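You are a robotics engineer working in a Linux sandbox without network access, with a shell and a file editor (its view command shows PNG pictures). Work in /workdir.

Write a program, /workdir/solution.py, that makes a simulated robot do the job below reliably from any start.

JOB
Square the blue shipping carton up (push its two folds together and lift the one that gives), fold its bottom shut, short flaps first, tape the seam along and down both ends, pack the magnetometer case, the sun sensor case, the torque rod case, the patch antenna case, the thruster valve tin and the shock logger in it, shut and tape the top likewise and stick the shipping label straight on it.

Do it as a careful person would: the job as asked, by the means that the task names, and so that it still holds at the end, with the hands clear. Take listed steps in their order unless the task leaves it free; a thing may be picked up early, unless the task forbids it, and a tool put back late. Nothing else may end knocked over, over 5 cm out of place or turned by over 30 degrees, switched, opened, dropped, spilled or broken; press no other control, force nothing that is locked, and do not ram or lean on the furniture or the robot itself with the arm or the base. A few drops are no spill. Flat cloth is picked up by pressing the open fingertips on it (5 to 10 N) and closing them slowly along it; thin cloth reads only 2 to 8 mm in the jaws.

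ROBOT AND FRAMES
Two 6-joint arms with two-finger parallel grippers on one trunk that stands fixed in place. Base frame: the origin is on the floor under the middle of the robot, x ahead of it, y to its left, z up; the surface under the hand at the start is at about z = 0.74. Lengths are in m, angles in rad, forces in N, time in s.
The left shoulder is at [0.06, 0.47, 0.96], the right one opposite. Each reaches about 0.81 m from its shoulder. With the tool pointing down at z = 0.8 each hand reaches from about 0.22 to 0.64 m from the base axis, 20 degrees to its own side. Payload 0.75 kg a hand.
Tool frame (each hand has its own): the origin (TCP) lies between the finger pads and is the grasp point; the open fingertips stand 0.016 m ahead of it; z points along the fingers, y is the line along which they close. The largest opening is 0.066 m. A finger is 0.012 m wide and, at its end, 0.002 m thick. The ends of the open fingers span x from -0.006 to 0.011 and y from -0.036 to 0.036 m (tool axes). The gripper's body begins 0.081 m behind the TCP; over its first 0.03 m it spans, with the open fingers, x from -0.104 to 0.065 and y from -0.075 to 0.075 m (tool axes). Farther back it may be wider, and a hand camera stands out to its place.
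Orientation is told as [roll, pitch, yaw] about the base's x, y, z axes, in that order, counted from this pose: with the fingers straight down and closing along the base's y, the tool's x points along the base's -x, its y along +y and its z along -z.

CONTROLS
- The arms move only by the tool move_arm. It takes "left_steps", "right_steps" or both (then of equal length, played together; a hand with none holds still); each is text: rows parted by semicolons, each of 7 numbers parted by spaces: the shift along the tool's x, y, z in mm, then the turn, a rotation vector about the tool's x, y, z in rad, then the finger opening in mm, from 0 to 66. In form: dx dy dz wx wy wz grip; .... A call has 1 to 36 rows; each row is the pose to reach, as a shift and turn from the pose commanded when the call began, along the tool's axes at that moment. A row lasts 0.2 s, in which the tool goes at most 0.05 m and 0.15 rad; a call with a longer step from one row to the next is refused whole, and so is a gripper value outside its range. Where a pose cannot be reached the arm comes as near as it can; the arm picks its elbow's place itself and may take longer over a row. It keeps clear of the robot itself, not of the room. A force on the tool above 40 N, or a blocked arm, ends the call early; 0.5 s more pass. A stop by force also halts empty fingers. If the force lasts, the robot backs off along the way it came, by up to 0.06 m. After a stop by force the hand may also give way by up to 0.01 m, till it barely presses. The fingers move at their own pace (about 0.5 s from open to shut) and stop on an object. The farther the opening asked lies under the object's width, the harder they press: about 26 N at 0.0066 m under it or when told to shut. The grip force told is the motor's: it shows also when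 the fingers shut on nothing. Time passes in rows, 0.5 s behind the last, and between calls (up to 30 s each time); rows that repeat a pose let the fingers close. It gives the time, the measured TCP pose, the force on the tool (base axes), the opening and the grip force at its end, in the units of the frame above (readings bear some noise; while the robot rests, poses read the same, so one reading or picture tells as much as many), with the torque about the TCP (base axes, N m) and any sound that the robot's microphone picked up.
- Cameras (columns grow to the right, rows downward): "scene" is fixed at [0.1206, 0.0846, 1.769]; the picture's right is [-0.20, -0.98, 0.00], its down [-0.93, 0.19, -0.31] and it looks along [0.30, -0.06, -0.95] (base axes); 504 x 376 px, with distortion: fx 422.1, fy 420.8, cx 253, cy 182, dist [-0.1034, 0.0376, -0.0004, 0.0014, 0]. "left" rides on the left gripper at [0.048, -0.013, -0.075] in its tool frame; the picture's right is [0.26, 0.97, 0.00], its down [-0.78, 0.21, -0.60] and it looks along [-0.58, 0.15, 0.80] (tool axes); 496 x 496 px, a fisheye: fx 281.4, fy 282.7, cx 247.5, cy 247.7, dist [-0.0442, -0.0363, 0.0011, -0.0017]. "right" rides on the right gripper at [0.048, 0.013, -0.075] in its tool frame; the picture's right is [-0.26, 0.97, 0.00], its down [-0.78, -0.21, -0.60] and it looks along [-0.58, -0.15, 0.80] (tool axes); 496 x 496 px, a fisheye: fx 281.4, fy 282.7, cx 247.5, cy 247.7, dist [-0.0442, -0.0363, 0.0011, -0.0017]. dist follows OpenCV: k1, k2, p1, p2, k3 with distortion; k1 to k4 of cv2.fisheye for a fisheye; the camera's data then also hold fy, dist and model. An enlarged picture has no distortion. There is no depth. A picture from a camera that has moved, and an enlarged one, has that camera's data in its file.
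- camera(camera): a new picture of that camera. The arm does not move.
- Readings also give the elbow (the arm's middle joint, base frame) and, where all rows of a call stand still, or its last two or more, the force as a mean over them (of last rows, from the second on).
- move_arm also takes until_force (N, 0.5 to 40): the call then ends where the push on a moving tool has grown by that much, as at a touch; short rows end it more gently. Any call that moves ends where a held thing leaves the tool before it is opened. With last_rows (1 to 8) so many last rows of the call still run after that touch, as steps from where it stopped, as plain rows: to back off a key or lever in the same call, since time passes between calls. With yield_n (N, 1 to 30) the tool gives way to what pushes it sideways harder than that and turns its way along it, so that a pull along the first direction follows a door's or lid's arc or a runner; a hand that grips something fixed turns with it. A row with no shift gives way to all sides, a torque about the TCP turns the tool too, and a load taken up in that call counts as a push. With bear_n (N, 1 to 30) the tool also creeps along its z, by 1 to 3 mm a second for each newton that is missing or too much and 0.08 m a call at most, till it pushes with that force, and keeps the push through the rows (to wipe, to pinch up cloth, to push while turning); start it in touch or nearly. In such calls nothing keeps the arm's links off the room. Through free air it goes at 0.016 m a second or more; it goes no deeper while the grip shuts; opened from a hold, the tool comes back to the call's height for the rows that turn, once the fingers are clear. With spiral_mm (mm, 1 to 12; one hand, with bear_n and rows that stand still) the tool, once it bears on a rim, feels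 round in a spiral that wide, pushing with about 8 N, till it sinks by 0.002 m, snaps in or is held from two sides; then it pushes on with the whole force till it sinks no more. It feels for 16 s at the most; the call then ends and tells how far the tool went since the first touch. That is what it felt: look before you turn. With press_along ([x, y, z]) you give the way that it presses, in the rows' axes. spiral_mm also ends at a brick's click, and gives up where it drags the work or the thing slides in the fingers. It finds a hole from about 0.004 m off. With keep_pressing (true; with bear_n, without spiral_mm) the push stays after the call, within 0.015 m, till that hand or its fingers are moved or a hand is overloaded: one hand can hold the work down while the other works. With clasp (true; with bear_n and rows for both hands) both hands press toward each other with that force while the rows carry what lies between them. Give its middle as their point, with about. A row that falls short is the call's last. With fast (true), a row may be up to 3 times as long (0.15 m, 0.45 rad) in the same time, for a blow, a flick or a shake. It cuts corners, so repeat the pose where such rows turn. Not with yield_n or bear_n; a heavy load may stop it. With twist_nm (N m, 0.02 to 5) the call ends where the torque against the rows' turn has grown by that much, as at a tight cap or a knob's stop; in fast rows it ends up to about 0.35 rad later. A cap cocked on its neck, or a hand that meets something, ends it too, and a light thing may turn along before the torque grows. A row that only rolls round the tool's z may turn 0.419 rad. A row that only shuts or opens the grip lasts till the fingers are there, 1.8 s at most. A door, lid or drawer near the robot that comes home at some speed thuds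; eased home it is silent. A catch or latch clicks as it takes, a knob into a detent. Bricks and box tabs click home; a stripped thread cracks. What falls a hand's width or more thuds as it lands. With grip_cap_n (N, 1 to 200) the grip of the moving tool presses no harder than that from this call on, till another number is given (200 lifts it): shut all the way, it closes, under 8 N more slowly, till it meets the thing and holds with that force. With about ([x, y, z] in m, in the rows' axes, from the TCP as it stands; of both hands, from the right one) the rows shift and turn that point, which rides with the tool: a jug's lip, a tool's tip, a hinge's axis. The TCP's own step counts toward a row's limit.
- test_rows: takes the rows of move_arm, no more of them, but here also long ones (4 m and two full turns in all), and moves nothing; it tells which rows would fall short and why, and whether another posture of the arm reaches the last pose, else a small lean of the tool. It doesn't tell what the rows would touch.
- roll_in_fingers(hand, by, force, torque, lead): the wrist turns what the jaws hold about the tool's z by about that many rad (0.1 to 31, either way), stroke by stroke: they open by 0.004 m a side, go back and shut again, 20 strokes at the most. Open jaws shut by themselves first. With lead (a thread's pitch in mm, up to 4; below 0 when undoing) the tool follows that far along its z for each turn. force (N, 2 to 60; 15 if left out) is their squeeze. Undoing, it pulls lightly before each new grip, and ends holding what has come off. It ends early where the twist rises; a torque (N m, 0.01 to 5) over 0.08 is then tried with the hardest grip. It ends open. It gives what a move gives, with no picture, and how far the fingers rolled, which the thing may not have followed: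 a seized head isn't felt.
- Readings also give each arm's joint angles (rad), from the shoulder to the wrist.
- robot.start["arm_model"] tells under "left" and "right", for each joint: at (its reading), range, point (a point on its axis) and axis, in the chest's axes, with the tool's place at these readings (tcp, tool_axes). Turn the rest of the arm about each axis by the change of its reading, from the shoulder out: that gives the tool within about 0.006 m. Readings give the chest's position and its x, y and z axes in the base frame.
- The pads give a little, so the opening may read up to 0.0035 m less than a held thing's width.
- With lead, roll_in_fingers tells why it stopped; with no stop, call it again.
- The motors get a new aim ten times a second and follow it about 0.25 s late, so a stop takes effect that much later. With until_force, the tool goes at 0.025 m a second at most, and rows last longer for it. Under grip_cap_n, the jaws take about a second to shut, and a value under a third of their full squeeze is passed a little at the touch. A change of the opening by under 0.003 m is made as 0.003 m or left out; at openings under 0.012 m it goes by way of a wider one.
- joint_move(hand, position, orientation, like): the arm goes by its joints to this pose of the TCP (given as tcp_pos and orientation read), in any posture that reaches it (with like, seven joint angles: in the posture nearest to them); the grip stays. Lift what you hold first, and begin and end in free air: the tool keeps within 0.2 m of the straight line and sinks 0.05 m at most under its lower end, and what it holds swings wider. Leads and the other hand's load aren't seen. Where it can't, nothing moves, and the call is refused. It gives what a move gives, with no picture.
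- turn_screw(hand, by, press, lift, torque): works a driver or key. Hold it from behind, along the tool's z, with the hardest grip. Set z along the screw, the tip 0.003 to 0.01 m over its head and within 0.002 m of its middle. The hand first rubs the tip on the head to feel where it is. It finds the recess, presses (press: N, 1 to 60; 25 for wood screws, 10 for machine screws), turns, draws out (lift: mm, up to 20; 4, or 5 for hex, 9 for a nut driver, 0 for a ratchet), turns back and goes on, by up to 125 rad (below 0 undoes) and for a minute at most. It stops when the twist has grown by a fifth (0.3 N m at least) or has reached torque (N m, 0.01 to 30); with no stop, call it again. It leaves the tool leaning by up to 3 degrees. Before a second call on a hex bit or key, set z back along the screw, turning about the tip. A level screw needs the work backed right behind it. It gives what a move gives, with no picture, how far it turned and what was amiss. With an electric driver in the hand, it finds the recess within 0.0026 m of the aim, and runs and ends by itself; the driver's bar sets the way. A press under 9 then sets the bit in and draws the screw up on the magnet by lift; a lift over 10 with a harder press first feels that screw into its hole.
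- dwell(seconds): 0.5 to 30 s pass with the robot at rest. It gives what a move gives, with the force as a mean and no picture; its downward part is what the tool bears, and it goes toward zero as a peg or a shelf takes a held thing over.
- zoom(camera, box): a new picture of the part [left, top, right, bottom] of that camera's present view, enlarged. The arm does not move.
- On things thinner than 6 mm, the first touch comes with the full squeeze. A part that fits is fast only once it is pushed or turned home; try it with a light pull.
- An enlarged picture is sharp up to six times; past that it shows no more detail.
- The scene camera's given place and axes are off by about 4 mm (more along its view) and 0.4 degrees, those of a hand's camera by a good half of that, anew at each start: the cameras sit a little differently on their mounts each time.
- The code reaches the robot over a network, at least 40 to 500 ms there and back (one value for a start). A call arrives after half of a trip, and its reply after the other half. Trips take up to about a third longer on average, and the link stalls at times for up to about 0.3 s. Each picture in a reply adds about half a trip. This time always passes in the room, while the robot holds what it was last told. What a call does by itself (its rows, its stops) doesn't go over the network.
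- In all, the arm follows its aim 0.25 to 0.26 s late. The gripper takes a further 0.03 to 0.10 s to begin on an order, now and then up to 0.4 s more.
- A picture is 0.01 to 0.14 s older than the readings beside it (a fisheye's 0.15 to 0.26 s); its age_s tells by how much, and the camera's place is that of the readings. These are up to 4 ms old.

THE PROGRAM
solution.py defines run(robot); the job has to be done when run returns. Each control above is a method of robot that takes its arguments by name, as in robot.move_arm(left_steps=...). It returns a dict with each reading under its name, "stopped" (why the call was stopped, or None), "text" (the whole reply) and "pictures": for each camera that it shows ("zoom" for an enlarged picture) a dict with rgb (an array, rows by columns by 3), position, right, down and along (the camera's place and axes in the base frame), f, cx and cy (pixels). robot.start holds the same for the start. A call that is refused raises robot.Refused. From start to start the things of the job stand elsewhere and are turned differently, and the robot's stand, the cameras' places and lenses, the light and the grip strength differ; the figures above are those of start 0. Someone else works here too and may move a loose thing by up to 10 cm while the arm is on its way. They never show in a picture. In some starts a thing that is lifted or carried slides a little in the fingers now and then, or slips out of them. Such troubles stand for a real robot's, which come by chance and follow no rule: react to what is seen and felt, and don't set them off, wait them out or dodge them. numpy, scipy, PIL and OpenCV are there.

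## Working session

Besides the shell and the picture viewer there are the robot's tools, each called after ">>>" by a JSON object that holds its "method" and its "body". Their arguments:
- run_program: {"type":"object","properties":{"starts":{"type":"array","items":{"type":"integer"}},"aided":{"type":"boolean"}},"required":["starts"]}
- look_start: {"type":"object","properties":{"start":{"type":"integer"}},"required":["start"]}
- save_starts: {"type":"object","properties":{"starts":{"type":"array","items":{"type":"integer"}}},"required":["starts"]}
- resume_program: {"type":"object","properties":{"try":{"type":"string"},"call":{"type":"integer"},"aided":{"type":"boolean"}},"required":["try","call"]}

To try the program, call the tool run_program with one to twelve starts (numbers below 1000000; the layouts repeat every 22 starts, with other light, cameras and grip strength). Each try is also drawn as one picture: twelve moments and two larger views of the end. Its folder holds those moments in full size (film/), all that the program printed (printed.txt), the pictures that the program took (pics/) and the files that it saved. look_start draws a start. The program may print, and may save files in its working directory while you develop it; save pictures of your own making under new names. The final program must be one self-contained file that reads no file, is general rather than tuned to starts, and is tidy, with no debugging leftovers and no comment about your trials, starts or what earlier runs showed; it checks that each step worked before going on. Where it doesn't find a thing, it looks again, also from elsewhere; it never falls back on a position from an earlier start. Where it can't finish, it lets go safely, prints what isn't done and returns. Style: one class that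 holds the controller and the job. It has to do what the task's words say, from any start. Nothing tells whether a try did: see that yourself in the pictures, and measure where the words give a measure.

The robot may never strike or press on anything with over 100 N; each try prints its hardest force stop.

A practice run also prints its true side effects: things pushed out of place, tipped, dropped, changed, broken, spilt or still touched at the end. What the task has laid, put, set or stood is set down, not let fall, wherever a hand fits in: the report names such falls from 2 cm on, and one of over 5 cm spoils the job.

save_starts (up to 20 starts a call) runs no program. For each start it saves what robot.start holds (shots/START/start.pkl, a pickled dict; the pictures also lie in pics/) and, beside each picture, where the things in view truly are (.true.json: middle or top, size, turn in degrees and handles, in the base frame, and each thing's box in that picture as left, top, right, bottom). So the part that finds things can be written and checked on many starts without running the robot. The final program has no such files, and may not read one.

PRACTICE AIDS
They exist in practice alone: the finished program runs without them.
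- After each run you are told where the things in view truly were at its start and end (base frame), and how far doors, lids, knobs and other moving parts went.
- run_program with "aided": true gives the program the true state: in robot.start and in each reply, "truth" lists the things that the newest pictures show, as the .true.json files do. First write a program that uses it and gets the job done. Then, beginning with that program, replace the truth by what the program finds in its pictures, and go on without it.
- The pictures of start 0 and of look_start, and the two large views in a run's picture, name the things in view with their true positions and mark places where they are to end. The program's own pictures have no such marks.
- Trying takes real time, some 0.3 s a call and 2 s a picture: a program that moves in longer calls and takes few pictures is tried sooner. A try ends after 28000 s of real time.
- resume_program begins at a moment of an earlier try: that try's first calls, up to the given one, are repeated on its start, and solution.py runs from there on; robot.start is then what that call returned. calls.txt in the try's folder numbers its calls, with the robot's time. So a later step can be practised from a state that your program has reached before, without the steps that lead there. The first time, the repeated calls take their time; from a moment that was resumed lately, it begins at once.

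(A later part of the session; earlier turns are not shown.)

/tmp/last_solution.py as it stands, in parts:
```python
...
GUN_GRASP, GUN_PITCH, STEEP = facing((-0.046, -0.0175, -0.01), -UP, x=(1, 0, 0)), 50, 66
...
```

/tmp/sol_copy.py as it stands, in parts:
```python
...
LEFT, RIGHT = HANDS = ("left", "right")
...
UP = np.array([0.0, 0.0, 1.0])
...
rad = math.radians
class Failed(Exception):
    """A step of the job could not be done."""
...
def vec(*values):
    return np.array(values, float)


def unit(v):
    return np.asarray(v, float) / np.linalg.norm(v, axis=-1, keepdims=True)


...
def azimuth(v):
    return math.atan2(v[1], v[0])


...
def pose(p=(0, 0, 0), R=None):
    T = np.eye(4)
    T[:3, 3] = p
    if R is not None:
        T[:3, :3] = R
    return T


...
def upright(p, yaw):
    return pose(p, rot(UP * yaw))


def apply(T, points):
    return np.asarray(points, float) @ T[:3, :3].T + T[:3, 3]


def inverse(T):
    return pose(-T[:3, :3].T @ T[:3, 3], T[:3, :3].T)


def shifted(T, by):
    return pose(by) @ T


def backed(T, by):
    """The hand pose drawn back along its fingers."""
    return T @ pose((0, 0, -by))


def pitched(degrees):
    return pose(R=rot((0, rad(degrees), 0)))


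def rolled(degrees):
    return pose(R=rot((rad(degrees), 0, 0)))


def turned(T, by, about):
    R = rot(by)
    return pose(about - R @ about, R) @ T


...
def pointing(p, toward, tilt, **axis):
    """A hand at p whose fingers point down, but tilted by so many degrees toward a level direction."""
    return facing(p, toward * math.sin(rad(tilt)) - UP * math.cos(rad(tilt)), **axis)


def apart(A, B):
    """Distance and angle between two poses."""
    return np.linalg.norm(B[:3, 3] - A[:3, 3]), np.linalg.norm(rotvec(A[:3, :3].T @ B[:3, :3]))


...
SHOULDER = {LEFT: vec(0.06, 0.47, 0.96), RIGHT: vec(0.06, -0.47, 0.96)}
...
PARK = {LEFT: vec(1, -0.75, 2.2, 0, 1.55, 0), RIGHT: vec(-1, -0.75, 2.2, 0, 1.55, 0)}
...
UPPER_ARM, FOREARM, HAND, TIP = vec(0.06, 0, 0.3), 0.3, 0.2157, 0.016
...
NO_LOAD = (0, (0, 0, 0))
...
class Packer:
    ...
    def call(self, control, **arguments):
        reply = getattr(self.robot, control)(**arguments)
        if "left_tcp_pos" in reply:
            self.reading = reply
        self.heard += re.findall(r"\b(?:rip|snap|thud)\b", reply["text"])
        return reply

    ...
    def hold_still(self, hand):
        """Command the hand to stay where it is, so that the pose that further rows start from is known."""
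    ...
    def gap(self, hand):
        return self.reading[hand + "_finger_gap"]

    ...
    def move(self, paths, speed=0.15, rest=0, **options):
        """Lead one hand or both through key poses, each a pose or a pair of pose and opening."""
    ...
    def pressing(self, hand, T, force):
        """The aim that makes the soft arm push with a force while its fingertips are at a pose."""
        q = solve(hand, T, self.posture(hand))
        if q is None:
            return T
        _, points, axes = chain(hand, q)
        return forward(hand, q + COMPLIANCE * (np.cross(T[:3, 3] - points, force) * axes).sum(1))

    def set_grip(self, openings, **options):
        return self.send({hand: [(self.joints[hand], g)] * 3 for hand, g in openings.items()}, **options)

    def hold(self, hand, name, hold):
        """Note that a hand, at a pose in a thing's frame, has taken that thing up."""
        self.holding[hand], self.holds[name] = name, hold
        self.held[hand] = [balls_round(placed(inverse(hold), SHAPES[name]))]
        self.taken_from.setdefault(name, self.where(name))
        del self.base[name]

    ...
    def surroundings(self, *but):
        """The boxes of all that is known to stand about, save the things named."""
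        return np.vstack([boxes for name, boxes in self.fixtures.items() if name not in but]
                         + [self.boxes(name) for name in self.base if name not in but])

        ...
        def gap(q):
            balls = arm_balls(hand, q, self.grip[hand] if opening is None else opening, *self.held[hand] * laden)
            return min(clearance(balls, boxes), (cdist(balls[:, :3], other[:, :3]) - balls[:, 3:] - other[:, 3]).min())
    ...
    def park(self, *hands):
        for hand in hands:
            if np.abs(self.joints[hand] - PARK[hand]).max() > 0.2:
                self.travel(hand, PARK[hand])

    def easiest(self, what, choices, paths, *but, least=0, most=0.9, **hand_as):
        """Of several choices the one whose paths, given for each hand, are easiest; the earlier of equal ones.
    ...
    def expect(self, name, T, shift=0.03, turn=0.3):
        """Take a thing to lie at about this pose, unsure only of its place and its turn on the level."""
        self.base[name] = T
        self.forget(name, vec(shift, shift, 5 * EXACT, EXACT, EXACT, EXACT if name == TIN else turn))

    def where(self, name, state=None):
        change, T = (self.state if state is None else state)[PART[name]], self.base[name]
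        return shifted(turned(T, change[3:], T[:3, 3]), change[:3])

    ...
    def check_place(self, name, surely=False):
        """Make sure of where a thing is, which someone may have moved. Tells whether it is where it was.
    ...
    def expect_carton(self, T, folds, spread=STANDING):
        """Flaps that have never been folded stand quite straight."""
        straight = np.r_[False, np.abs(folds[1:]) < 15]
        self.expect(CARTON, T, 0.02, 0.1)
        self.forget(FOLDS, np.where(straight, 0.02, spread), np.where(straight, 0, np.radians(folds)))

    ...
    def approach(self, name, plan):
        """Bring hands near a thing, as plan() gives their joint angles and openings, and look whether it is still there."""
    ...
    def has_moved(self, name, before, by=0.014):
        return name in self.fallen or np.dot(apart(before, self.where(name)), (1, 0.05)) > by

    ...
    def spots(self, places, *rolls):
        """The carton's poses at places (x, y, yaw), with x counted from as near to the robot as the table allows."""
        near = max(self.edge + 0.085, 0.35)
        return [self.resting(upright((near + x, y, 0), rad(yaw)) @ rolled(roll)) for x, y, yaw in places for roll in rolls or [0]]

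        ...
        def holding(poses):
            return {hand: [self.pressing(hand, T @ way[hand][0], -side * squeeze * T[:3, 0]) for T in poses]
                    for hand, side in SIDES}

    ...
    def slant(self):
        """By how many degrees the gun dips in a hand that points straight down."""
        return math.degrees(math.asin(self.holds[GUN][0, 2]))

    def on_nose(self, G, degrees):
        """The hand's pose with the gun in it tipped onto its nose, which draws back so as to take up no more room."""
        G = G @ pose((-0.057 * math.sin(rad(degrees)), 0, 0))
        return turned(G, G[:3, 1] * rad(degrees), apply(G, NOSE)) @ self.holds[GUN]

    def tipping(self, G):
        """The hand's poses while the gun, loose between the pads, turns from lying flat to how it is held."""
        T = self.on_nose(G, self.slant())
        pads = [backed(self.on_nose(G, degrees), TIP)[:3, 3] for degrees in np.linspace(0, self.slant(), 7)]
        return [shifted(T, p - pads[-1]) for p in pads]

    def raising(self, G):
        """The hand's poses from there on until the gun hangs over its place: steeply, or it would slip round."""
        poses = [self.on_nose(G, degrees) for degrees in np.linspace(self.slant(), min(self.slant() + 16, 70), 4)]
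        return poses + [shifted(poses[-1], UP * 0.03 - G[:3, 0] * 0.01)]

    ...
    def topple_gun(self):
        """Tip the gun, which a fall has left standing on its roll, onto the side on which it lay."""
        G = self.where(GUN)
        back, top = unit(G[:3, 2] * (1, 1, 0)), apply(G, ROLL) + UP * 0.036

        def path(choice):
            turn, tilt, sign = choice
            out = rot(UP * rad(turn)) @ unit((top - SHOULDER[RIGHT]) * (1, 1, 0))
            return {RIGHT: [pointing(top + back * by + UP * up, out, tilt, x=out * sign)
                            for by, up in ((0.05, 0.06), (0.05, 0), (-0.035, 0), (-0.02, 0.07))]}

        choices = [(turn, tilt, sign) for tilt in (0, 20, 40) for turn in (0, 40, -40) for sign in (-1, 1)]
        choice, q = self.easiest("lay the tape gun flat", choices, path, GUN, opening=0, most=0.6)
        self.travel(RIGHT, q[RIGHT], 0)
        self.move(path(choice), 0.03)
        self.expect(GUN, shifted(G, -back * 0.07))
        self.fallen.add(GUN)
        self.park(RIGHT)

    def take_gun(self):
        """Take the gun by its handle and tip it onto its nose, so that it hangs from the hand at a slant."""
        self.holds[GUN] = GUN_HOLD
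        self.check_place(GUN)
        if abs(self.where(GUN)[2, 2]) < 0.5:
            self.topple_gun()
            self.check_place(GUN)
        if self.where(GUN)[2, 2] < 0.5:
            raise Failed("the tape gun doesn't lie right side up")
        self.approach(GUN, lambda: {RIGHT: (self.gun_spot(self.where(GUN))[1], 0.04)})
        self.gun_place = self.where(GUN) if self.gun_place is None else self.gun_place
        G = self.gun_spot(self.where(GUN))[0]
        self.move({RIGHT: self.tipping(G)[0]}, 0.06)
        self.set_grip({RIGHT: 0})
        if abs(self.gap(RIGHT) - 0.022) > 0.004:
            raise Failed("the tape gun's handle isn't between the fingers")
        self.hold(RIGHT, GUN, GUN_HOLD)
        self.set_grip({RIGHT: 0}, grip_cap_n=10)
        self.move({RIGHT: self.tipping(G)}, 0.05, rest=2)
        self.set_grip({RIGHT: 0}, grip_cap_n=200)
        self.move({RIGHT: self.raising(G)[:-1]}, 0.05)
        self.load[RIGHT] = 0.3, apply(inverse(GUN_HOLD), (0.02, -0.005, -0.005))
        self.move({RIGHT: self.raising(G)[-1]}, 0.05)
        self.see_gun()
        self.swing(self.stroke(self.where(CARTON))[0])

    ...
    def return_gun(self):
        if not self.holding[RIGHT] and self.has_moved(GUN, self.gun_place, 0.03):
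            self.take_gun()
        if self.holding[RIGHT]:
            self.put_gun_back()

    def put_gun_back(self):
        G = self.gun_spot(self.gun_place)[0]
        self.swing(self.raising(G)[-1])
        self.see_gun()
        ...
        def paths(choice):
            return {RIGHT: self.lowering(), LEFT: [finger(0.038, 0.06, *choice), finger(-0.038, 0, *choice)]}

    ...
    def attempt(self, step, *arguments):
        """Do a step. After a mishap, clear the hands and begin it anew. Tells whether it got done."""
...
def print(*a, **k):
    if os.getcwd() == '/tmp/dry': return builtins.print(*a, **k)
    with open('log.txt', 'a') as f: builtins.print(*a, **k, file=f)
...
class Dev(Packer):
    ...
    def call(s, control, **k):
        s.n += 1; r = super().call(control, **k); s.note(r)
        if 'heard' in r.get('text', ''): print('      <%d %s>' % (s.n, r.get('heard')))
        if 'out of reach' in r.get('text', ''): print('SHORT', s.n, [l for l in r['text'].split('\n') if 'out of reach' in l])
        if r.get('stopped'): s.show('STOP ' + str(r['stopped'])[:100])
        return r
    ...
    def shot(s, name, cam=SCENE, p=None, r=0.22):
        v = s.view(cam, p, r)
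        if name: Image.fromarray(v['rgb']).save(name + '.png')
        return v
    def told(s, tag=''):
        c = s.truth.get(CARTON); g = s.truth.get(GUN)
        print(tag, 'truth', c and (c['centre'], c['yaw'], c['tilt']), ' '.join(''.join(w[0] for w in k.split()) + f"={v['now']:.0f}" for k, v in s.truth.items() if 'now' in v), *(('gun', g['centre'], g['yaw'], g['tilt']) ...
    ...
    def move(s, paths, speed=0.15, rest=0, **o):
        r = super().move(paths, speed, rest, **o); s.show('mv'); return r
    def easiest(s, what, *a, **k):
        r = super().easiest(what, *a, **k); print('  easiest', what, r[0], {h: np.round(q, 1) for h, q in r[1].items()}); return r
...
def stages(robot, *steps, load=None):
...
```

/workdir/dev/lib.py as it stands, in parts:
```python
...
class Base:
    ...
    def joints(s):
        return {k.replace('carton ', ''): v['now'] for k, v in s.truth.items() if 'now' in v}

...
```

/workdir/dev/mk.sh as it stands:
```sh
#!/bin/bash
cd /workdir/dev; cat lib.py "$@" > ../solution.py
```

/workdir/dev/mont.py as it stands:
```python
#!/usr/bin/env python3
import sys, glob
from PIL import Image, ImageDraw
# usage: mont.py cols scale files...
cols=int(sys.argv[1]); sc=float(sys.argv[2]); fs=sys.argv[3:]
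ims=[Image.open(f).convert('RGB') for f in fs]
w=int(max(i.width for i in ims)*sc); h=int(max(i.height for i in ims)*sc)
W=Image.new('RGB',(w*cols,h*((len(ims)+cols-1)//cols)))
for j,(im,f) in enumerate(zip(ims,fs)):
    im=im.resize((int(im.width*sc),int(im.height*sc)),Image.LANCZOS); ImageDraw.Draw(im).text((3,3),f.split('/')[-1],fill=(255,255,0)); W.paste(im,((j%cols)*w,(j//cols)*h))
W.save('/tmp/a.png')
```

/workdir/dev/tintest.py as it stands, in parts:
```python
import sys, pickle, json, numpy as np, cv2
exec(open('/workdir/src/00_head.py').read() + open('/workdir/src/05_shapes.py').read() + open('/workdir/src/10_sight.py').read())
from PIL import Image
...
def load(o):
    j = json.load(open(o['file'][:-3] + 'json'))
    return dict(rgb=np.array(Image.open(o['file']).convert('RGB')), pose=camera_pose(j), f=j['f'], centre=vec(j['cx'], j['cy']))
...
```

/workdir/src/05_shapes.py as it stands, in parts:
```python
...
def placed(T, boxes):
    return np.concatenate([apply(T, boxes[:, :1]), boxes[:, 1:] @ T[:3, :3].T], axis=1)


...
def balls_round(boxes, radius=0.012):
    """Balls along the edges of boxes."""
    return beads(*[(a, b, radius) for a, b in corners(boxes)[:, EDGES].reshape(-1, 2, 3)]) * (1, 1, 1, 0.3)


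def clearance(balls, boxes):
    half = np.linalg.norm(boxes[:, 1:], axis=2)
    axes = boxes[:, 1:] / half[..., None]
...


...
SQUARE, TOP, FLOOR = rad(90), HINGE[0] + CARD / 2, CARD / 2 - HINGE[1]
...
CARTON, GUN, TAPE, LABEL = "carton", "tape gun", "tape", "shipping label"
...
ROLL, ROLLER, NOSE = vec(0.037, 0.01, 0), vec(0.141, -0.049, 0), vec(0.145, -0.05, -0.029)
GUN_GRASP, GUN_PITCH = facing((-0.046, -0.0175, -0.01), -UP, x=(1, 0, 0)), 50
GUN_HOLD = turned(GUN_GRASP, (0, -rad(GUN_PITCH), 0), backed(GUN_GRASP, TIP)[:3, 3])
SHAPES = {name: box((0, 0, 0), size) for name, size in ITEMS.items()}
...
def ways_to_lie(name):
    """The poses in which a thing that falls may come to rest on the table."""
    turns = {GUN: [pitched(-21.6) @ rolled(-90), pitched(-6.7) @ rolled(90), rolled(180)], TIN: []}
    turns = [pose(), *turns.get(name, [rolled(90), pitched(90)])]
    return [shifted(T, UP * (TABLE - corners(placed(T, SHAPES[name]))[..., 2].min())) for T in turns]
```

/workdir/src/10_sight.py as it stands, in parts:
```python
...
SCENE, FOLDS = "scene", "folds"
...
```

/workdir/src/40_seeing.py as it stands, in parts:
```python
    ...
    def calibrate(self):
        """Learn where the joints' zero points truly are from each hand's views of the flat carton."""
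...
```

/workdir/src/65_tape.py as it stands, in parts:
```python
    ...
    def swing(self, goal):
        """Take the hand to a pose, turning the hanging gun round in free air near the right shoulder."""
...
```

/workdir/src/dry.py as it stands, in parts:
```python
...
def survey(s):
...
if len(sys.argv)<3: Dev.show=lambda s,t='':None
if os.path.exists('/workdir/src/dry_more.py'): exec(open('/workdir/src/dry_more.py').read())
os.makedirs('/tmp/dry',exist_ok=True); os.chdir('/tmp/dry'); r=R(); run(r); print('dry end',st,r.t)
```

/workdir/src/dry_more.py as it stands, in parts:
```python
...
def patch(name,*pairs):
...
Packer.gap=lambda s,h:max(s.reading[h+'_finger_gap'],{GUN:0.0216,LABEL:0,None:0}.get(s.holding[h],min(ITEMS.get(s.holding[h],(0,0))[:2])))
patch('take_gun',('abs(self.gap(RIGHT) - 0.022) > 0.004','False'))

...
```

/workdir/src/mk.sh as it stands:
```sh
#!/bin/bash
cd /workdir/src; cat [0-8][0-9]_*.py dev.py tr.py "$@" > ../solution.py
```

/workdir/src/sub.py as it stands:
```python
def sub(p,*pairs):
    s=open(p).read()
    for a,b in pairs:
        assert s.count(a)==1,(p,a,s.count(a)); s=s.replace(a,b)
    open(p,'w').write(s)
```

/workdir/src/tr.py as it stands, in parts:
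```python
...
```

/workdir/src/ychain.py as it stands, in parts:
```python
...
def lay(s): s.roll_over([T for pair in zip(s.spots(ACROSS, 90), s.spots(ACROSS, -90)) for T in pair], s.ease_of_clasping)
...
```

```bash
cd /workdir/src; sed -n 120,216p 00_head.py; grep -n "checkpoint s13" ../runs/107_start61/log.txt; awk '/== 14/,0' ../runs/107_start61/log.txt | tail -22 | cut -c1-200; for d in ../runs/103_*; do echo $d $(grep -h "PLAN" $d/log.txt) $(grep -h "cleared" $d/log.txt | head -1 | sed 's/.*gun/gun/'); done
```

```text
# Joints: azimuth, shoulder, elbow, forearm roll, wrist bend, tool roll; right-handed on both arms.

SHOULDER = {LEFT: vec(0.06, 0.47, 0.96), RIGHT: vec(0.06, -0.47, 0.96)}
JOINT_SIGN = {LEFT: vec(-1, 1, 1, -1, 1, -1), RIGHT: np.ones(6)}
JOINT_LOW = vec(-3.054, -1.815, 0.035, -3.054, -1.833, -3.054)
JOINT_HIGH = vec(3.054, 1.222, 3.107, 3.054, 2.199, 3.054)
PARK = {LEFT: vec(1, -0.75, 2.2, 0, 1.55, 0), RIGHT: vec(-1, -0.75, 2.2, 0, 1.55, 0)}
SWING = vec(0.5, 0.5, 0.4, 0.2, 0.2, 0.15)  # about how far each joint moves the hand, in m a rad
UPPER_ARM, FOREARM, HAND, TIP = vec(0.06, 0, 0.3), 0.3, 0.2157, 0.016
FINGERS_DOWN = np.diag([-1.0, 1.0, -1.0])
OPEN = 0.066
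COMPLIANCE = vec(0.0062, 0.005, 0.0045, 0.011, 0.008, 0.05)  # rad a N m
NO_LOAD = (0, (0, 0, 0))


def chain(hand, q):
    """The fingertip pose, and a point on and the axis of each joint."""
    R, frames = np.eye(3), []
    for angle, axis in zip(q, np.eye(3)[[2, 1, 1, 2, 1, 2]]):
        R = R @ rot(axis * angle)
        frames.append((R, R @ axis))
    elbow = SHOULDER[hand] + frames[1][0] @ UPPER_ARM
    wrist = elbow + frames[2][0][:, 2] * FOREARM
    points = np.array([SHOULDER[hand], SHOULDER[hand], elbow, wrist, wrist, wrist])
    return pose(wrist + R[:, 2] * HAND, R), points, np.array([axis for _, axis in frames])


def forward(hand, q):
    return chain(hand, q)[0]


def joint_room(q):
    return min((q - JOINT_LOW).min(), (JOINT_HIGH - q).min())


def spare_reach(hand, T):
    return np.linalg.norm(UPPER_ARM) + FOREARM - math.dist(backed(T, HAND)[:3, 3], SHOULDER[hand])


def postures(hand, T):
    """The two sets of joint angles that give a fingertip pose, or none if it is too far or too near."""
    w = backed(T, HAND)[:3, 3] - SHOULDER[hand]
    d, upper, crank = np.linalg.norm(w), np.linalg.norm(UPPER_ARM), math.atan2(UPPER_ARM[0], UPPER_ARM[2])
    if not 0.1 < d < upper + FOREARM - 0.003:
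        return []
    shoulder = math.atan2(math.hypot(w[0], w[1]), w[2]) - crank
    shoulder -= math.acos((upper ** 2 + d ** 2 - FOREARM ** 2) / (2 * upper * d))
    elbow = math.pi + crank - math.acos((upper ** 2 + FOREARM ** 2 - d ** 2) / (2 * upper * FOREARM))
    M = (rot(UP * azimuth(w)) @ rot((0, shoulder + elbow, 0))).T @ T[:3, :3]
    q = vec(azimuth(w), shoulder, elbow, math.atan2(M[1, 2], M[0, 2]), math.acos(np.clip(M[2, 2], -1, 1)),
            math.atan2(M[2, 1], -M[2, 0]))
    return sorted([q, wrap(q * vec(1, 1, 1, 1, -1, 1) + vec(0, 0, 0, math.pi, 0, math.pi))], key=lambda q: abs(q[3]))


def solve(hand, T, near=None):
    """Joint angles within their limits for a fingertip pose, nearest to the ones given, or None."""
    if near is None:
        return next((q for q in postures(hand, T) if joint_room(q) > 0.12), None)
    q = min((near + wrap(q - near) for q in postures(hand, T)), key=lambda q: np.abs(q - near).sum(), default=None)
    return q if q is not None and joint_room(q) > 0.03 else None


def rehearse(hand, poses, gap=None, start=None, least=0):
    """How easily an arm follows poses, from 0 (not at all) to 1, and the joint angles to begin with.

    What counts is the least of its room in the joints, its spare reach, the bend of its wrist and its gap to things.
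    """
    best, steps = (0, None), [(poses[0], True)]
    for A, B in zip(poses, poses[1:]):
        parts = 1 + int(np.dot(apart(A, B), (16, 4)))
        steps += [(blend(A, B, k / parts), False) for k in range(1, parts)] + [(B, True)]
    for q in postures(hand, poses[0]) if start is None else [start]:
        first, ease = q, 1 - 0.01 * np.abs(q[3::2]).sum()
        for T, key in steps:
            q = solve(hand, T, q)
            if q is None:
                break
            ease = min(ease, joint_room(q) / 0.3, spare_reach(hand, T) / 0.04, q[4] * np.sign(first[4]) / 0.25,
                       gap(q) / 0.02 if gap and key else 1)
            if ease <= max(best[0], least):
                break
        else:
            best = ease, first
    return best


def drag(hand, q, side, load):
    """How far each motor's aim has to lead its joint to bear the arm's weight and a load, and to beat friction."""
    T, points, axes = chain(hand, q)
    masses = (((points[1] + points[2]) / 2, 1.2, 2), ((points[2] + points[3]) / 2, 0.9, 3), (points[3], 0.5, 4),
              (apply(T, (-0.01, 0, 0.08 - HAND)), 0.9, 6))
    weight = sum((np.cross(at - points, -9.81 * mass * UP) * axes).sum(1) * (np.arange(6) < borne_by)
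                 for at, mass, borne_by in masses)
    carried = (np.cross(apply(T, load[1]) - points, -9.81 * load[0] * UP) * axes).sum(1)
    friction = vec(2.7, 10 + 0.85 * abs(weight[1]) + 2.5 * abs(carried[1]), 9.6, 3.2, 4.8, 3.6)
    return (friction * side - vec(0, 2.3, 1.4, 11, 6, 0) * weight) / 1000 - vec(0, 0.0049, 0.0105, 0, 0, 0) * carried

408:checkpoint s13 call 418
  [517] fit tape scene 0.69 [ 0.394 -0.641  0.768] 131.8  
Mishap: the tape gun doesn't lie right side up.
[518] t=1287 mv | l [ 0.297 -0.06   0.919] e[ 0 -1  0] F[ 1  0 -2] g65.8 | r [ 0.149 -0.611  1.042] e[-2  0 -1] F[ 2 -2  1] g0.0/26
  [521] fit carton scene 0.93 [ 0.347 -0.097  0.792] 149.1 [89. 90. 90. 90. 90.] 
  easiest fold the long flaps 25 {'l': (0.99, [-0.7, 0.4, 1.7, -1.0, 0.6, 0.4])}
  easiest fold the long flaps -15 {'r': (0.99, [0.7, -0.2, 2.5, 1.1, 0.5, 0.2])}
  [525] fit carton left 0.53 [ 0.348 -0.095  0.792] 148.9 [89. 90. 90. 85. 90.] [ 0.9  0.   0.4 -2.3  1.   1.1]
  [527] fit carton right 0.44 [ 0.35  -0.095  0.792] 148.6 [89. 91. 90. 90. 90.] [-1.  -0.6  0.3  2.6  0.5 -2. ]
  [528] fit carton scene 0.92 [ 0.347 -0.097  0.792] 149.1 [89. 90. 90. 90. 90.] 
[529] t=1315 mv | l [ 0.336 -0.052  0.848] e[ 0 -7 15] F[-5  4 10] g0.0/24 | r [ 0.302 -0.113  0.846] e[4 4 7] F[ 0 -1  6] g0.0/26
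[530] t=1318 mv | l [ 0.337 -0.052  0.848] e[ 1 -7 16] F[-4  3  9] g0.0/24 | r [ 0.384 -0.163  0.846] e[-1  4  5] F[5 4 1] g0.0/26
[531] t=1322 mv | l [ 0.306 -0.062  0.85 ] e[ 16 -11  39] F[ 6  4 19] g65.5 | r [ 0.384 -0.164  0.846] e[-1  2  5] F[4 1 0] g0.0/26
[532] t=1325 mv | l [ 0.306 -0.062  0.85 ] e[ 16 -11  39] F[ 4  5 19] g65.5 | r [ 0.363 -0.198  0.925] e[-1  0 -1] F[ 4  2 -2] g0.0/25
  [534] fit carton scene 1.00 [ 0.348 -0.095  0.792] 149.0 [90. 90. 90. 90. 90.] 
  [535] fit tape scene 0.67 [ 0.394 -0.641  0.768] 131.8  
Mishap: the tape gun doesn't lie right side up.
 truth ([0.397, -0.021, 0.792], -31.0, 90) lbf=90 fbf=90 bbf=90 lw=91 bw=89 ltf=90 ftf=90 btf=90 rw=91 rtf=90 rbf=90
checkpoint s14 call 535
NOT DONE shut and tape the top
[536] t=1333 mv | l [ 0.299 -0.061  0.92 ] e[ 0 -3  1] F[-1  0 -4] g65.8 | r [ 0.151 -0.612  1.041] e[ 1 -1 -2] F[ 2 -2  2] g0.0/26
 truth ([0.397, -0.021, 0.792], -31.0, 90) lbf=90 fbf=90 bbf=90 lw=91 bw=89 ltf=88 ftf=53 btf=53 rw=91 rtf=90 rbf=90
[538] t=1342 end | l [0.151 0.611 1.043] e[0 0 0] F[2 3 3] g65.8 | r [ 0.15  -0.612  1.04 ] e[ 0 -1 -3] F[ 1 -2  0] g15.1
../runs/103_start0 PLAN {'n': 0, 'which': 1, 'at': 5} gun [0.483, -0.601, 0.769] 64.0 0
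../runs/103_start1 PLAN {'n': 0, 'which': 1, 'at': 0} gun [0.5, -0.203, 0.799] 153.0 90
../runs/103_start11 PLAN {'n': 0, 'which': 1, 'at': 0} gun [0.462, -0.323, 0.767] 9.0 176
../runs/103_start2 PLAN {'n': 0, 'which': 1, 'at': 2} gun [0.355, -0.388, 0.787] 14.0 90
../runs/103_start3 PLAN {'n': 0, 'which': 0, 'at': 3} gun [0.382, -0.439, 0.973] 55.0 65
../runs/103_start4 PLAN {'n': 0, 'which': 1, 'at': 1} gun [0.527, -0.466, 0.767] 158.0 176
../runs/103_start5 PLAN {'n': 0, 'which': 1, 'at': 4} gun [0.579, -0.357, 0.767] -62.0 176
../runs/103_start8 PLAN {'n': 0, 'which': 0, 'at': 5} gun [0.434, -0.535, 0.769] 75.0 0
```

```bash
cd /workdir/runs/107_start61; python3 - <<'E'
import pickle
d=pickle.load(open('s14.pkl','rb')); print(d['truth']['tape gun'])
d=pickle.load(open('s13.pkl','rb')); print(d['truth']['tape gun'])
E
python3 /workdir/dev/mont.py 3 0.8 f0535_tape.png $(ls ../103_start4/f*_tape.png | tail -1) $(ls ../103_start5/f*_tape.png | tail -1) $(ls ../103_start11/f*_tape.png | tail -1) $(ls ../103_start1/f*_tape.png | tail -1) $(ls ../103_start2/f*_tape.png | head -4 | tail -1); grep -n "slant\|on_nose\|tipping\|raising" /workdir/src/[0-8]*.py | grep -v "^/workdir/src/65"
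```

```text
{'name': 'red tape gun', 'centre': [0.398, -0.64, 0.767], 'size': [0.307, 0.125, 0.058], 'yaw': 131.0, 'tilt': 176, 'foot_top_z': [0.727, 0.808], 'handles': [[0.446, -0.722, 0.761]]}
{'name': 'red tape gun', 'centre': [0.445, -0.493, 0.769], 'size': [0.307, 0.125, 0.058], 'yaw': 35.0, 'tilt': 0, 'foot_top_z': [0.74, 0.798], 'handles': [[0.378, -0.56, 0.769]]}
/workdir/src/50_square.py:47:        slant = max(rad(angle), SQUARE - rad(tilt))
/workdir/src/50_square.py:49:               + depth * (ASTRIDE * math.sin(rad(tilt)) / math.sin(slant) - CARD) * (u * math.cos(slant) - UP * math.sin(slant)))
```

View /tmp/a.png

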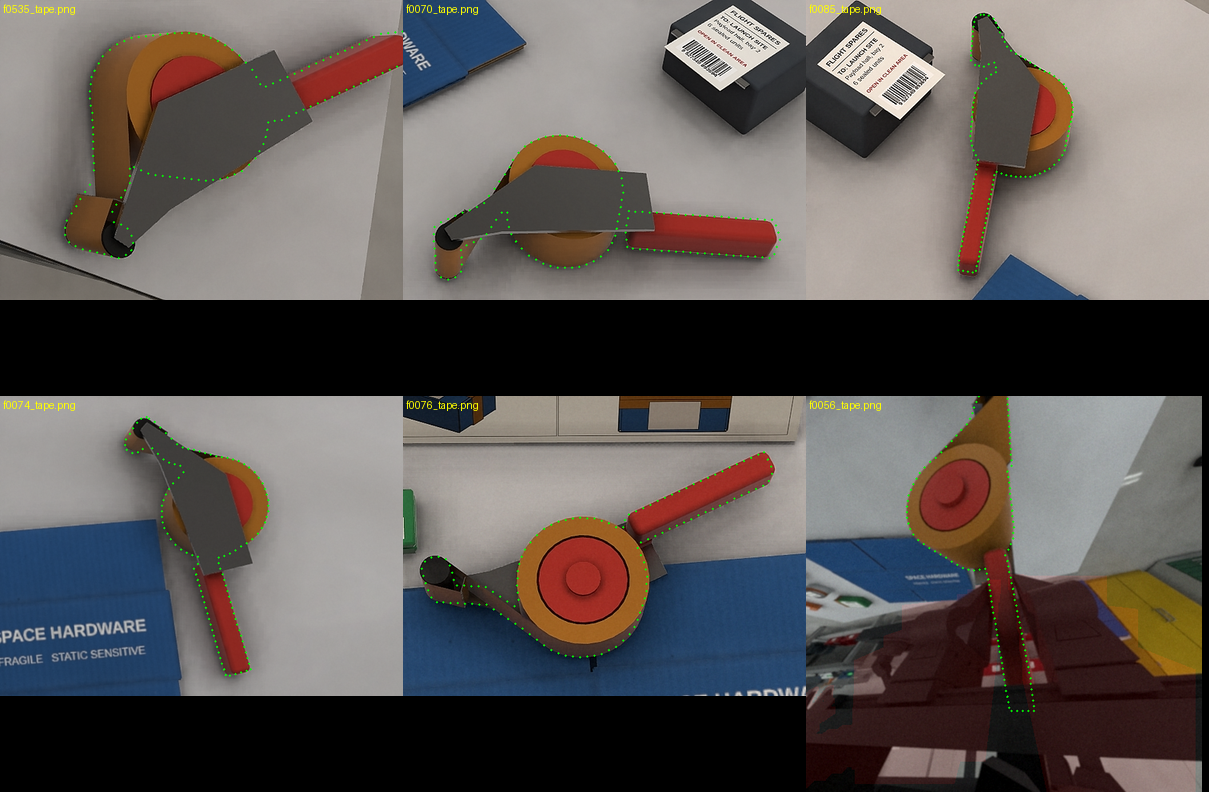

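```bash
cd /workdir/src; python3 - <<'E'
from sub import sub
sub('05_shapes.py',
('''GUN_HOLD = turned(''', '''HANDLE_END, DANGLING, STEEP = vec(-0.085, -0.0175, 0), 114, 70
GUN_HOLD = turned('''),
('pitched(-6.7) @ rolled(90), rolled(180)]', 'pitched(-6.7) @ rolled(90), pitched(-3.6) @ rolled(180)]'))
sub('65_tape.py',
('''        return math.degrees(math.asin(self.holds[GUN][0, 2]))''', '''        return math.degrees(math.atan2(self.holds[GUN][0, 2], -self.holds[GUN][2, 2]))'''),
('''        T = self.on_nose(G, self.slant())
        pads = [backed(self.on_nose(G, degrees), TIP)[:3, 3] for degrees in np.linspace(0, self.slant(), 7)]
        return [shifted(T, p - pads[-1]) for p in pads]
''', '''        def poses(first):
            return [backed(self.on_nose(G, degrees), TIP) for degrees in np.linspace(first, min(self.slant(), STEEP), 7)]

        return [backed(pose(pads[:3, 3], hand[:3, :3]), -TIP) for pads, hand in zip(poses(0), poses(self.slant()))]
'''),
('''np.linspace(self.slant(), min(self.slant() + 16, 70), 4)]''', '''np.minimum(self.slant() + np.linspace(0, 16, 4), STEEP)]'''),
('''    def take_gun(self):
        """Take the gun by its handle and tip it onto its nose, so that it hangs from the hand at a slant."""
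        self.holds[GUN] = GUN_HOLD
        self.check_place(GUN)
        if abs(self.where(GUN)[2, 2]) < 0.5:
            self.topple_gun()
            self.check_place(GUN)
        if self.where(GUN)[2, 2] < 0.5:
            raise Failed("the tape gun doesn't lie right side up")
        self.approach(''', '''    def grasp_handle(self, T, hold):
        self.move({RIGHT: T}, 0.06)
        self.set_grip({RIGHT: 0})
        if abs(self.gap(RIGHT) - 0.022) > 0.004:
            raise Failed("the tape gun's handle isn't between the fingers")
        self.hold(RIGHT, GUN, hold)

    def bear_gun(self):
        self.load[RIGHT] = 0.3, apply(inverse(self.holds[GUN]), (0.02, -0.005, -0.005))

    def fetch_gun(self):
        """Lay the gun in its place, right side up: hung by the end of its handle, it can be laid to either side."""
        def path(choice):
            G, (tilt, sign) = self.where(GUN), choice
            end, nose = apply(G, HANDLE_END), unit(G[:3, 0] * (1, 1, 0))
            out = (end - SHOULDER[RIGHT]) * (1, 1, 0)
            top = end + UP * 0.27 + unit(out) * (np.clip(np.linalg.norm(out), 0.27, 0.42) - np.linalg.norm(out))
            low, half, high = [backed(pointing(p, nose, tilt * share, y=np.cross(UP * G[2, 2] * sign, nose)), -TIP)
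                               for p, share in ((end, 1), (end + UP * 0.13 + nose * 0.04, 0.5), (top, 0))]
            return {RIGHT: [backed(low, 0.09), low, half, high]}

        def plan():
            choices = [(tilt, sign) for sign in (1, -1) for tilt in (0, 20, -15, 40)]
            chosen[:] = self.easiest("take the tape gun up", choices, path, GUN, "table", opening=0.044, most=0.5)
            return {RIGHT: (chosen[1][RIGHT], 0.044)}

        if abs(self.where(GUN)[2, 2]) < 0.5:
            self.topple_gun()
        chosen = []
        self.approach(GUN, plan)
        _, low, *up = path(chosen[0])[RIGHT]
        self.grasp_handle(low, backed(pointing(HANDLE_END, vec(1, 0, 0), DANGLING, y=(0, chosen[0][1], 0)), -TIP))
        self.move({RIGHT: up}, 0.05)
        self.bear_gun()
        self.put_gun_back()

    def take_gun(self):
        """Take the gun by its handle and tip it onto its nose, so that it hangs from the hand at a slant."""
        self.check_place(GUN)
        if self.gun_place is not None and self.has_moved(GUN, self.gun_place, 0.12) or self.where(GUN)[2, 2] < 0.5:
            self.fetch_gun()
        self.holds[GUN] = GUN_HOLD
        self.approach('''),
('''        self.move({RIGHT: self.tipping(G)[0]}, 0.06)
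        self.set_grip({RIGHT: 0})
        if abs(self.gap(RIGHT) - 0.022) > 0.004:
            raise Failed("the tape gun's handle isn't between the fingers")
        self.hold(RIGHT, GUN, GUN_HOLD)
        self.set_grip({RIGHT: 0}, grip_cap_n=10)''', '''        self.grasp_handle(self.tipping(G)[0], GUN_HOLD)
        self.set_grip({RIGHT: 0}, grip_cap_n=10)'''),
('''        self.load[RIGHT] = 0.3, apply(inverse(GUN_HOLD), (0.02, -0.005, -0.005))
''', '''        self.bear_gun()
'''),
('''        if not self.holding[RIGHT] and self.has_moved(GUN, self.gun_place, 0.03):
            self.take_gun()
        if self.holding[RIGHT]:
            self.put_gun_back()
''', '''        if self.holding[RIGHT]:
            self.put_gun_back()
        elif self.has_moved(GUN, self.gun_place, 0.04):
            self.check_place(GUN)
            self.fetch_gun()
'''),
('''        self.set_grip({RIGHT: 0}, grip_cap_n=10)
        self.load[RIGHT] = NO_LOAD
''', '''        if self.slant() < STEEP:
            self.set_grip({RIGHT: 0}, grip_cap_n=10)
        self.load[RIGHT] = NO_LOAD
'''),
('''        self.move(path(choice), 0.03)
        self.expect(GUN, shifted(G, -back * 0.07))
        self.fallen.add(GUN)
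        self.park(RIGHT)
''', '''        over, above, first, last, away = path(choice)[RIGHT]
        self.move({RIGHT: [above, *[self.pressing(RIGHT, H, -UP * 4) for H in (first, last)], away]}, 0.03)
        self.expect(GUN, shifted(G, -back * 0.07))
        self.fallen.add(GUN)
        self.park(RIGHT)
        self.check_place(GUN)
        if abs(self.where(GUN)[2, 2]) < 0.5:
            raise Failed("the tape gun doesn't lie flat")
'''),
('''apply(G, ROLL) + UP * 0.036''', '''apply(G, ROLL) + UP * 0.053'''),
('''for by, up in ((0.05, 0.06), (0.05, 0), (-0.035, 0), (-0.02, 0.07))]}''', '''for by, up in ((-0.012, 0.06), (-0.012, 0.012), (-0.012, 0), (-0.072, -0.012), (-0.06, 0.06))]}'''),
('''"""Tip the gun, which a fall has left standing on its roll, onto the side on which it lay."""''', '''"""Tip the gun, which a fall has left standing on its roll, over with the fingertips pressed on its top."""'''))
sub('dry_more.py', ("patch('take_gun',", "patch('grasp_handle',"))
E
cat > dropdry.py <<'E'
def run(robot):
    def go(s):
        s.survey(); s.lower_flaps = SQUARE; s.expect_carton(s.spots([(0, -0.1, 145)])[0], [90] * 5)
        s.gun_place = s.where(GUN); rng = np.random.default_rng(int(os.environ.get('SEED', 0))); n = 0
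        while n < 12:
            k = rng.integers(4); W = ways_to_lie(GUN)[k]; G = upright((rng.uniform(0.3, 0.6), rng.uniform(-0.7, -0.3), 0), rng.uniform(-3.14, 3.14)) @ W
            if clearance(balls_round(placed(G, SHAPES[GUN])), s.surroundings(GUN, 'table')) < 0.003: continue
            n += 1; s.expect(GUN, G); cp = s.check_place
            def check(name, surely=False):
                if name in s.fallen:
                    s.fallen.discard(name); T = s.where(name); s.expect(name, upright((*T[:2, 3], 0.769), azimuth(T[:3, 0])))
            s.check_place = check
            try: s.fetch_gun(); r = 'ok'
            except Failed as e: r = 'FAILED ' + str(e); s.holding[RIGHT] = None; s.held[RIGHT] = []; s.expect(GUN, s.gun_place); s.joints[RIGHT] = PARK[RIGHT].copy(); s.call('dwell', seconds=1); s.hold_still(RIGHT)
            print('CASE', k, G[:2, 3], round(math.degrees(azimuth(G[:3, 0]))), r)
    stages(robot, go)
E
./mk.sh dropdry.py; cp ../solution.py /tmp/sol_copy.py; for s in 0 1 4 17; do SEED=$s SOL=/tmp/sol_copy.py ./dry.py $s > /tmp/o$s.txt 2>&1 & done; wait; cat /tmp/o0.txt /tmp/o1.txt /tmp/o4.txt /tmp/o17.txt | grep "CASE\|Error\|JUMP\|line"; head -30 /tmp/o0.txt
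```

```text
CASE 3 [ 0.381 -0.684] -174 ok
CASE 3 [ 0.353 -0.355] 15 ok
CASE 2 [ 0.39  -0.531] -170 ok
CASE 0 [ 0.415 -0.301] 173 ok
CASE 1 [ 0.495 -0.425] -40 ok
CASE 2 [ 0.341 -0.411] 9 ok
CASE 1 [ 0.446 -0.344] 156 ok
CASE 1 [ 0.407 -0.471] -64 ok
CASE 2 [ 0.401 -0.543] 140 ok
CASE 2 [ 0.368 -0.451] -150 ok
CASE 1 [ 0.536 -0.604] 135 ok
CASE 3 [ 0.318 -0.566] -126 ok
CASE 1 [ 0.585 -0.642] 161 FAILED there is no room to take the tape gun up
CASE 2 [ 0.394 -0.531] 118 ok
CASE 1 [ 0.465 -0.689] 91 ok
CASE 1 [ 0.461 -0.568] 104 ok
CASE 0 [ 0.436 -0.646] -35 ok
CASE 1 [ 0.361 -0.595] 90 ok
CASE 0 [ 0.446 -0.308] 166 ok
CASE 1 [ 0.517 -0.484] -80 ok
CASE 0 [ 0.378 -0.364] 3 ok
CASE 2 [ 0.453 -0.399] -127 ok
CASE 2 [ 0.505 -0.385] -111 ok
CASE 3 [ 0.541 -0.623] -151 ok
CASE 2 [ 0.453 -0.31 ] -151 ok
CASE 3 [ 0.482 -0.549] 109 ok
CASE 2 [ 0.561 -0.482] 145 ok
CASE 0 [ 0.443 -0.528] 104 ok
CASE 3 [ 0.353 -0.456] 74 ok
CASE 1 [ 0.5   -0.647] -1 ok
CASE 3 [ 0.448 -0.5  ] 165 ok
CASE 3 [ 0.367 -0.491] 51 ok
CASE 1 [ 0.582 -0.467] -84 ok
CASE 3 [ 0.448 -0.43 ] -9 ok
CASE 3 [ 0.365 -0.423] 97 ok
CASE 2 [ 0.438 -0.555] -118 ok
CASE 2 [ 0.348 -0.477] -47 ok
CASE 3 [ 0.364 -0.546] -26 ok
CASE 2 [ 0.521 -0.694] -89 ok
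CASE 2 [ 0.481 -0.667] 179 ok
CASE 3 [ 0.302 -0.628] -121 ok
CASE 2 [ 0.47  -0.519] 151 ok
CASE 1 [ 0.544 -0.54 ] -107 ok
CASE 0 [ 0.559 -0.56 ] 177 ok
CASE 1 [ 0.47  -0.605] 57 ok
CASE 0 [ 0.454 -0.588] 47 ok
CASE 2 [ 0.444 -0.439] 15 ok
CASE 3 [ 0.573 -0.693] -68 ok
== go
  easiest take the tape gun up [0, 1] {'r': (0.99, [-0.5, 0.5, 1.5, 0.0, 1.1, -0.6])}
  easiest reach the tape gun T {'r': (1.0, [0.0, 0.0, 2.3, -0.0, 0.8, -0.4])}
CASE 3 [ 0.381 -0.684] -174 ok
  easiest take the tape gun up [0, -1] {'r': (0.94, [0.5, -0.1, 2.5, 0.0, 0.8, 0.2])}
  easiest reach the tape gun T {'r': (0.97, [0.0, 0.0, 2.3, -0.0, 0.8, 2.7])}
CASE 3 [ 0.353 -0.355] 15 ok
  easiest lay the tape gun flat [0, 0, -1] {'r': (1.0, [-0.3, -0.1, 2.1, 0.0, 1.1, -0.0])}
  easiest take the tape gun up [0, 1] {'r': (0.97, [-0.2, 0.4, 1.7, 0.0, 1.0, 2.7])}
  easiest reach the tape gun T {'r': (1.0, [0.0, 0.0, 2.3, -0.0, 0.8, -0.4])}
CASE 2 [ 0.39  -0.531] -170 ok
  easiest take the tape gun up [0, 1] {'r': (0.97, [0.4, 0.5, 1.5, 0.0, 1.1, -2.6])}
  easiest reach the tape gun T {'r': (1.0, [0.0, 0.0, 2.3, -0.0, 0.8, -0.4])}
CASE 0 [ 0.415 -0.301] 173 ok
  easiest lay the tape gun flat [0, 0, -1] {'r': (1.0, [0.0, 0.4, 1.5, 0.0, 1.3, -0.0])}
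  easiest take the tape gun up [0, 1] {'r': (0.99, [0.1, 0.1, 2.2, 0.0, 0.9, 0.8])}
  easiest reach the tape gun T {'r': (1.0, [0.0, 0.0, 2.3, -0.0, 0.8, -0.4])}
CASE 1 [ 0.495 -0.425] -40 ok
  easiest lay the tape gun flat [0, 0, -1] {'r': (1.0, [0.2, -0.0, 2.1, 0.0, 1.1, 0.0])}
  easiest take the tape gun up [0, 1] {'r': (0.54, [0.5, -0.2, 2.5, 0.0, 0.8, 0.3])}
  easiest reach the tape gun T {'r': (1.0, [0.0, 0.0, 2.3, -0.0, 0.8, -0.4])}
CASE 2 [ 0.341 -0.411] 9 ok
  easiest lay the tape gun flat [0, 0, -1] {'r': (1.0, [0.4, 0.2, 1.8, 0.0, 1.2, 0.0])}
  easiest take the tape gun up [0, 1] {'r': (0.98, [0.3, 0.7, 1.2, 0.0, 1.3, -2.4])}
  easiest reach the tape gun T {'r': (1.0, [0.0, 0.0, 2.3, -0.0, 0.8, -0.4])}
CASE 1 [ 0.446 -0.344] 156 ok
  easiest lay the tape gun flat [0, 0, -1] {'r': (1.0, [-0.1, 0.1, 1.9, 0.0, 1.1, -0.0])}
  easiest take the tape gun up [0, 1] {'r': (0.99, [0.2, -0.1, 2.5, 0.0, 0.8, 1.3])}
  easiest reach the tape gun T {'r': (1.0, [0.0, 0.0, 2.3, -0.0, 0.8, -0.4])}
CASE 1 [ 0.407 -0.471] -64 ok
```

```bash
cd /workdir/src; python3 - <<'E'
from sub import sub
sub('65_tape.py',
('''        if self.holding[RIGHT]:
            self.put_gun_back()
        elif self.has_moved(GUN, self.gun_place, 0.04):
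            self.check_place(GUN)
            self.fetch_gun()
''', '''        def astray():
            return GUN in self.fallen or np.greater(apart(self.gun_place, self.where(GUN)), (0.04, rad(25))).any()

        if self.holding[RIGHT]:
            self.put_gun_back()
        if astray():
            self.check_place(GUN)
            self.fetch_gun()
        if astray():
            raise Failed("the tape gun isn't in its place")
'''))
E
cat > drop.py <<'E'
def run(robot):
    def go(s):
        s.survey(); s.calibrate(); s.gunlog = 1; s.told('first')
        s.lower_flaps = SQUARE; s.expect_carton(s.spots([(0, -0.1, 145)])[0], [90] * 5)
        k = int(abs(robot.start['left_tcp_pos'][0]) * 1e4); swing, move = s.swing, s.move; st = {}
        def dropping(paths, *a, **kw):
            s.move = move; p = paths[RIGHT][:st['at']]
            if p: move({RIGHT: p}, *a, **kw)
            s.set_grip({RIGHT: 0.034}); s.set_grip({RIGHT: 0})
        def sw(goal):
            if st['n'] == st['which']: s.move = dropping
            st['n'] += 1; swing(goal)
        s.swing = sw; cl = s.clear_hands
        def clear():
            cl(); s.shot('g%03d' % s.n, SCENE, (0.42, -0.42, 0.76), 0.25); s.told('cleared')
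        s.clear_hands = clear
        for r in range(3):
            k = k * 7 + 3; st.update(n=0, which=k % 2, at=2 + (k // 2) % 6); print('PLAN', st)
            a, b = s.attempt(s.take_gun), s.attempt(s.return_gun); print('RESULT', a, b); s.attempt(s.clear_hands)
            if not b: break
    stages(robot, go)
E
./mk.sh drop.py
```

```text
(no output)
```

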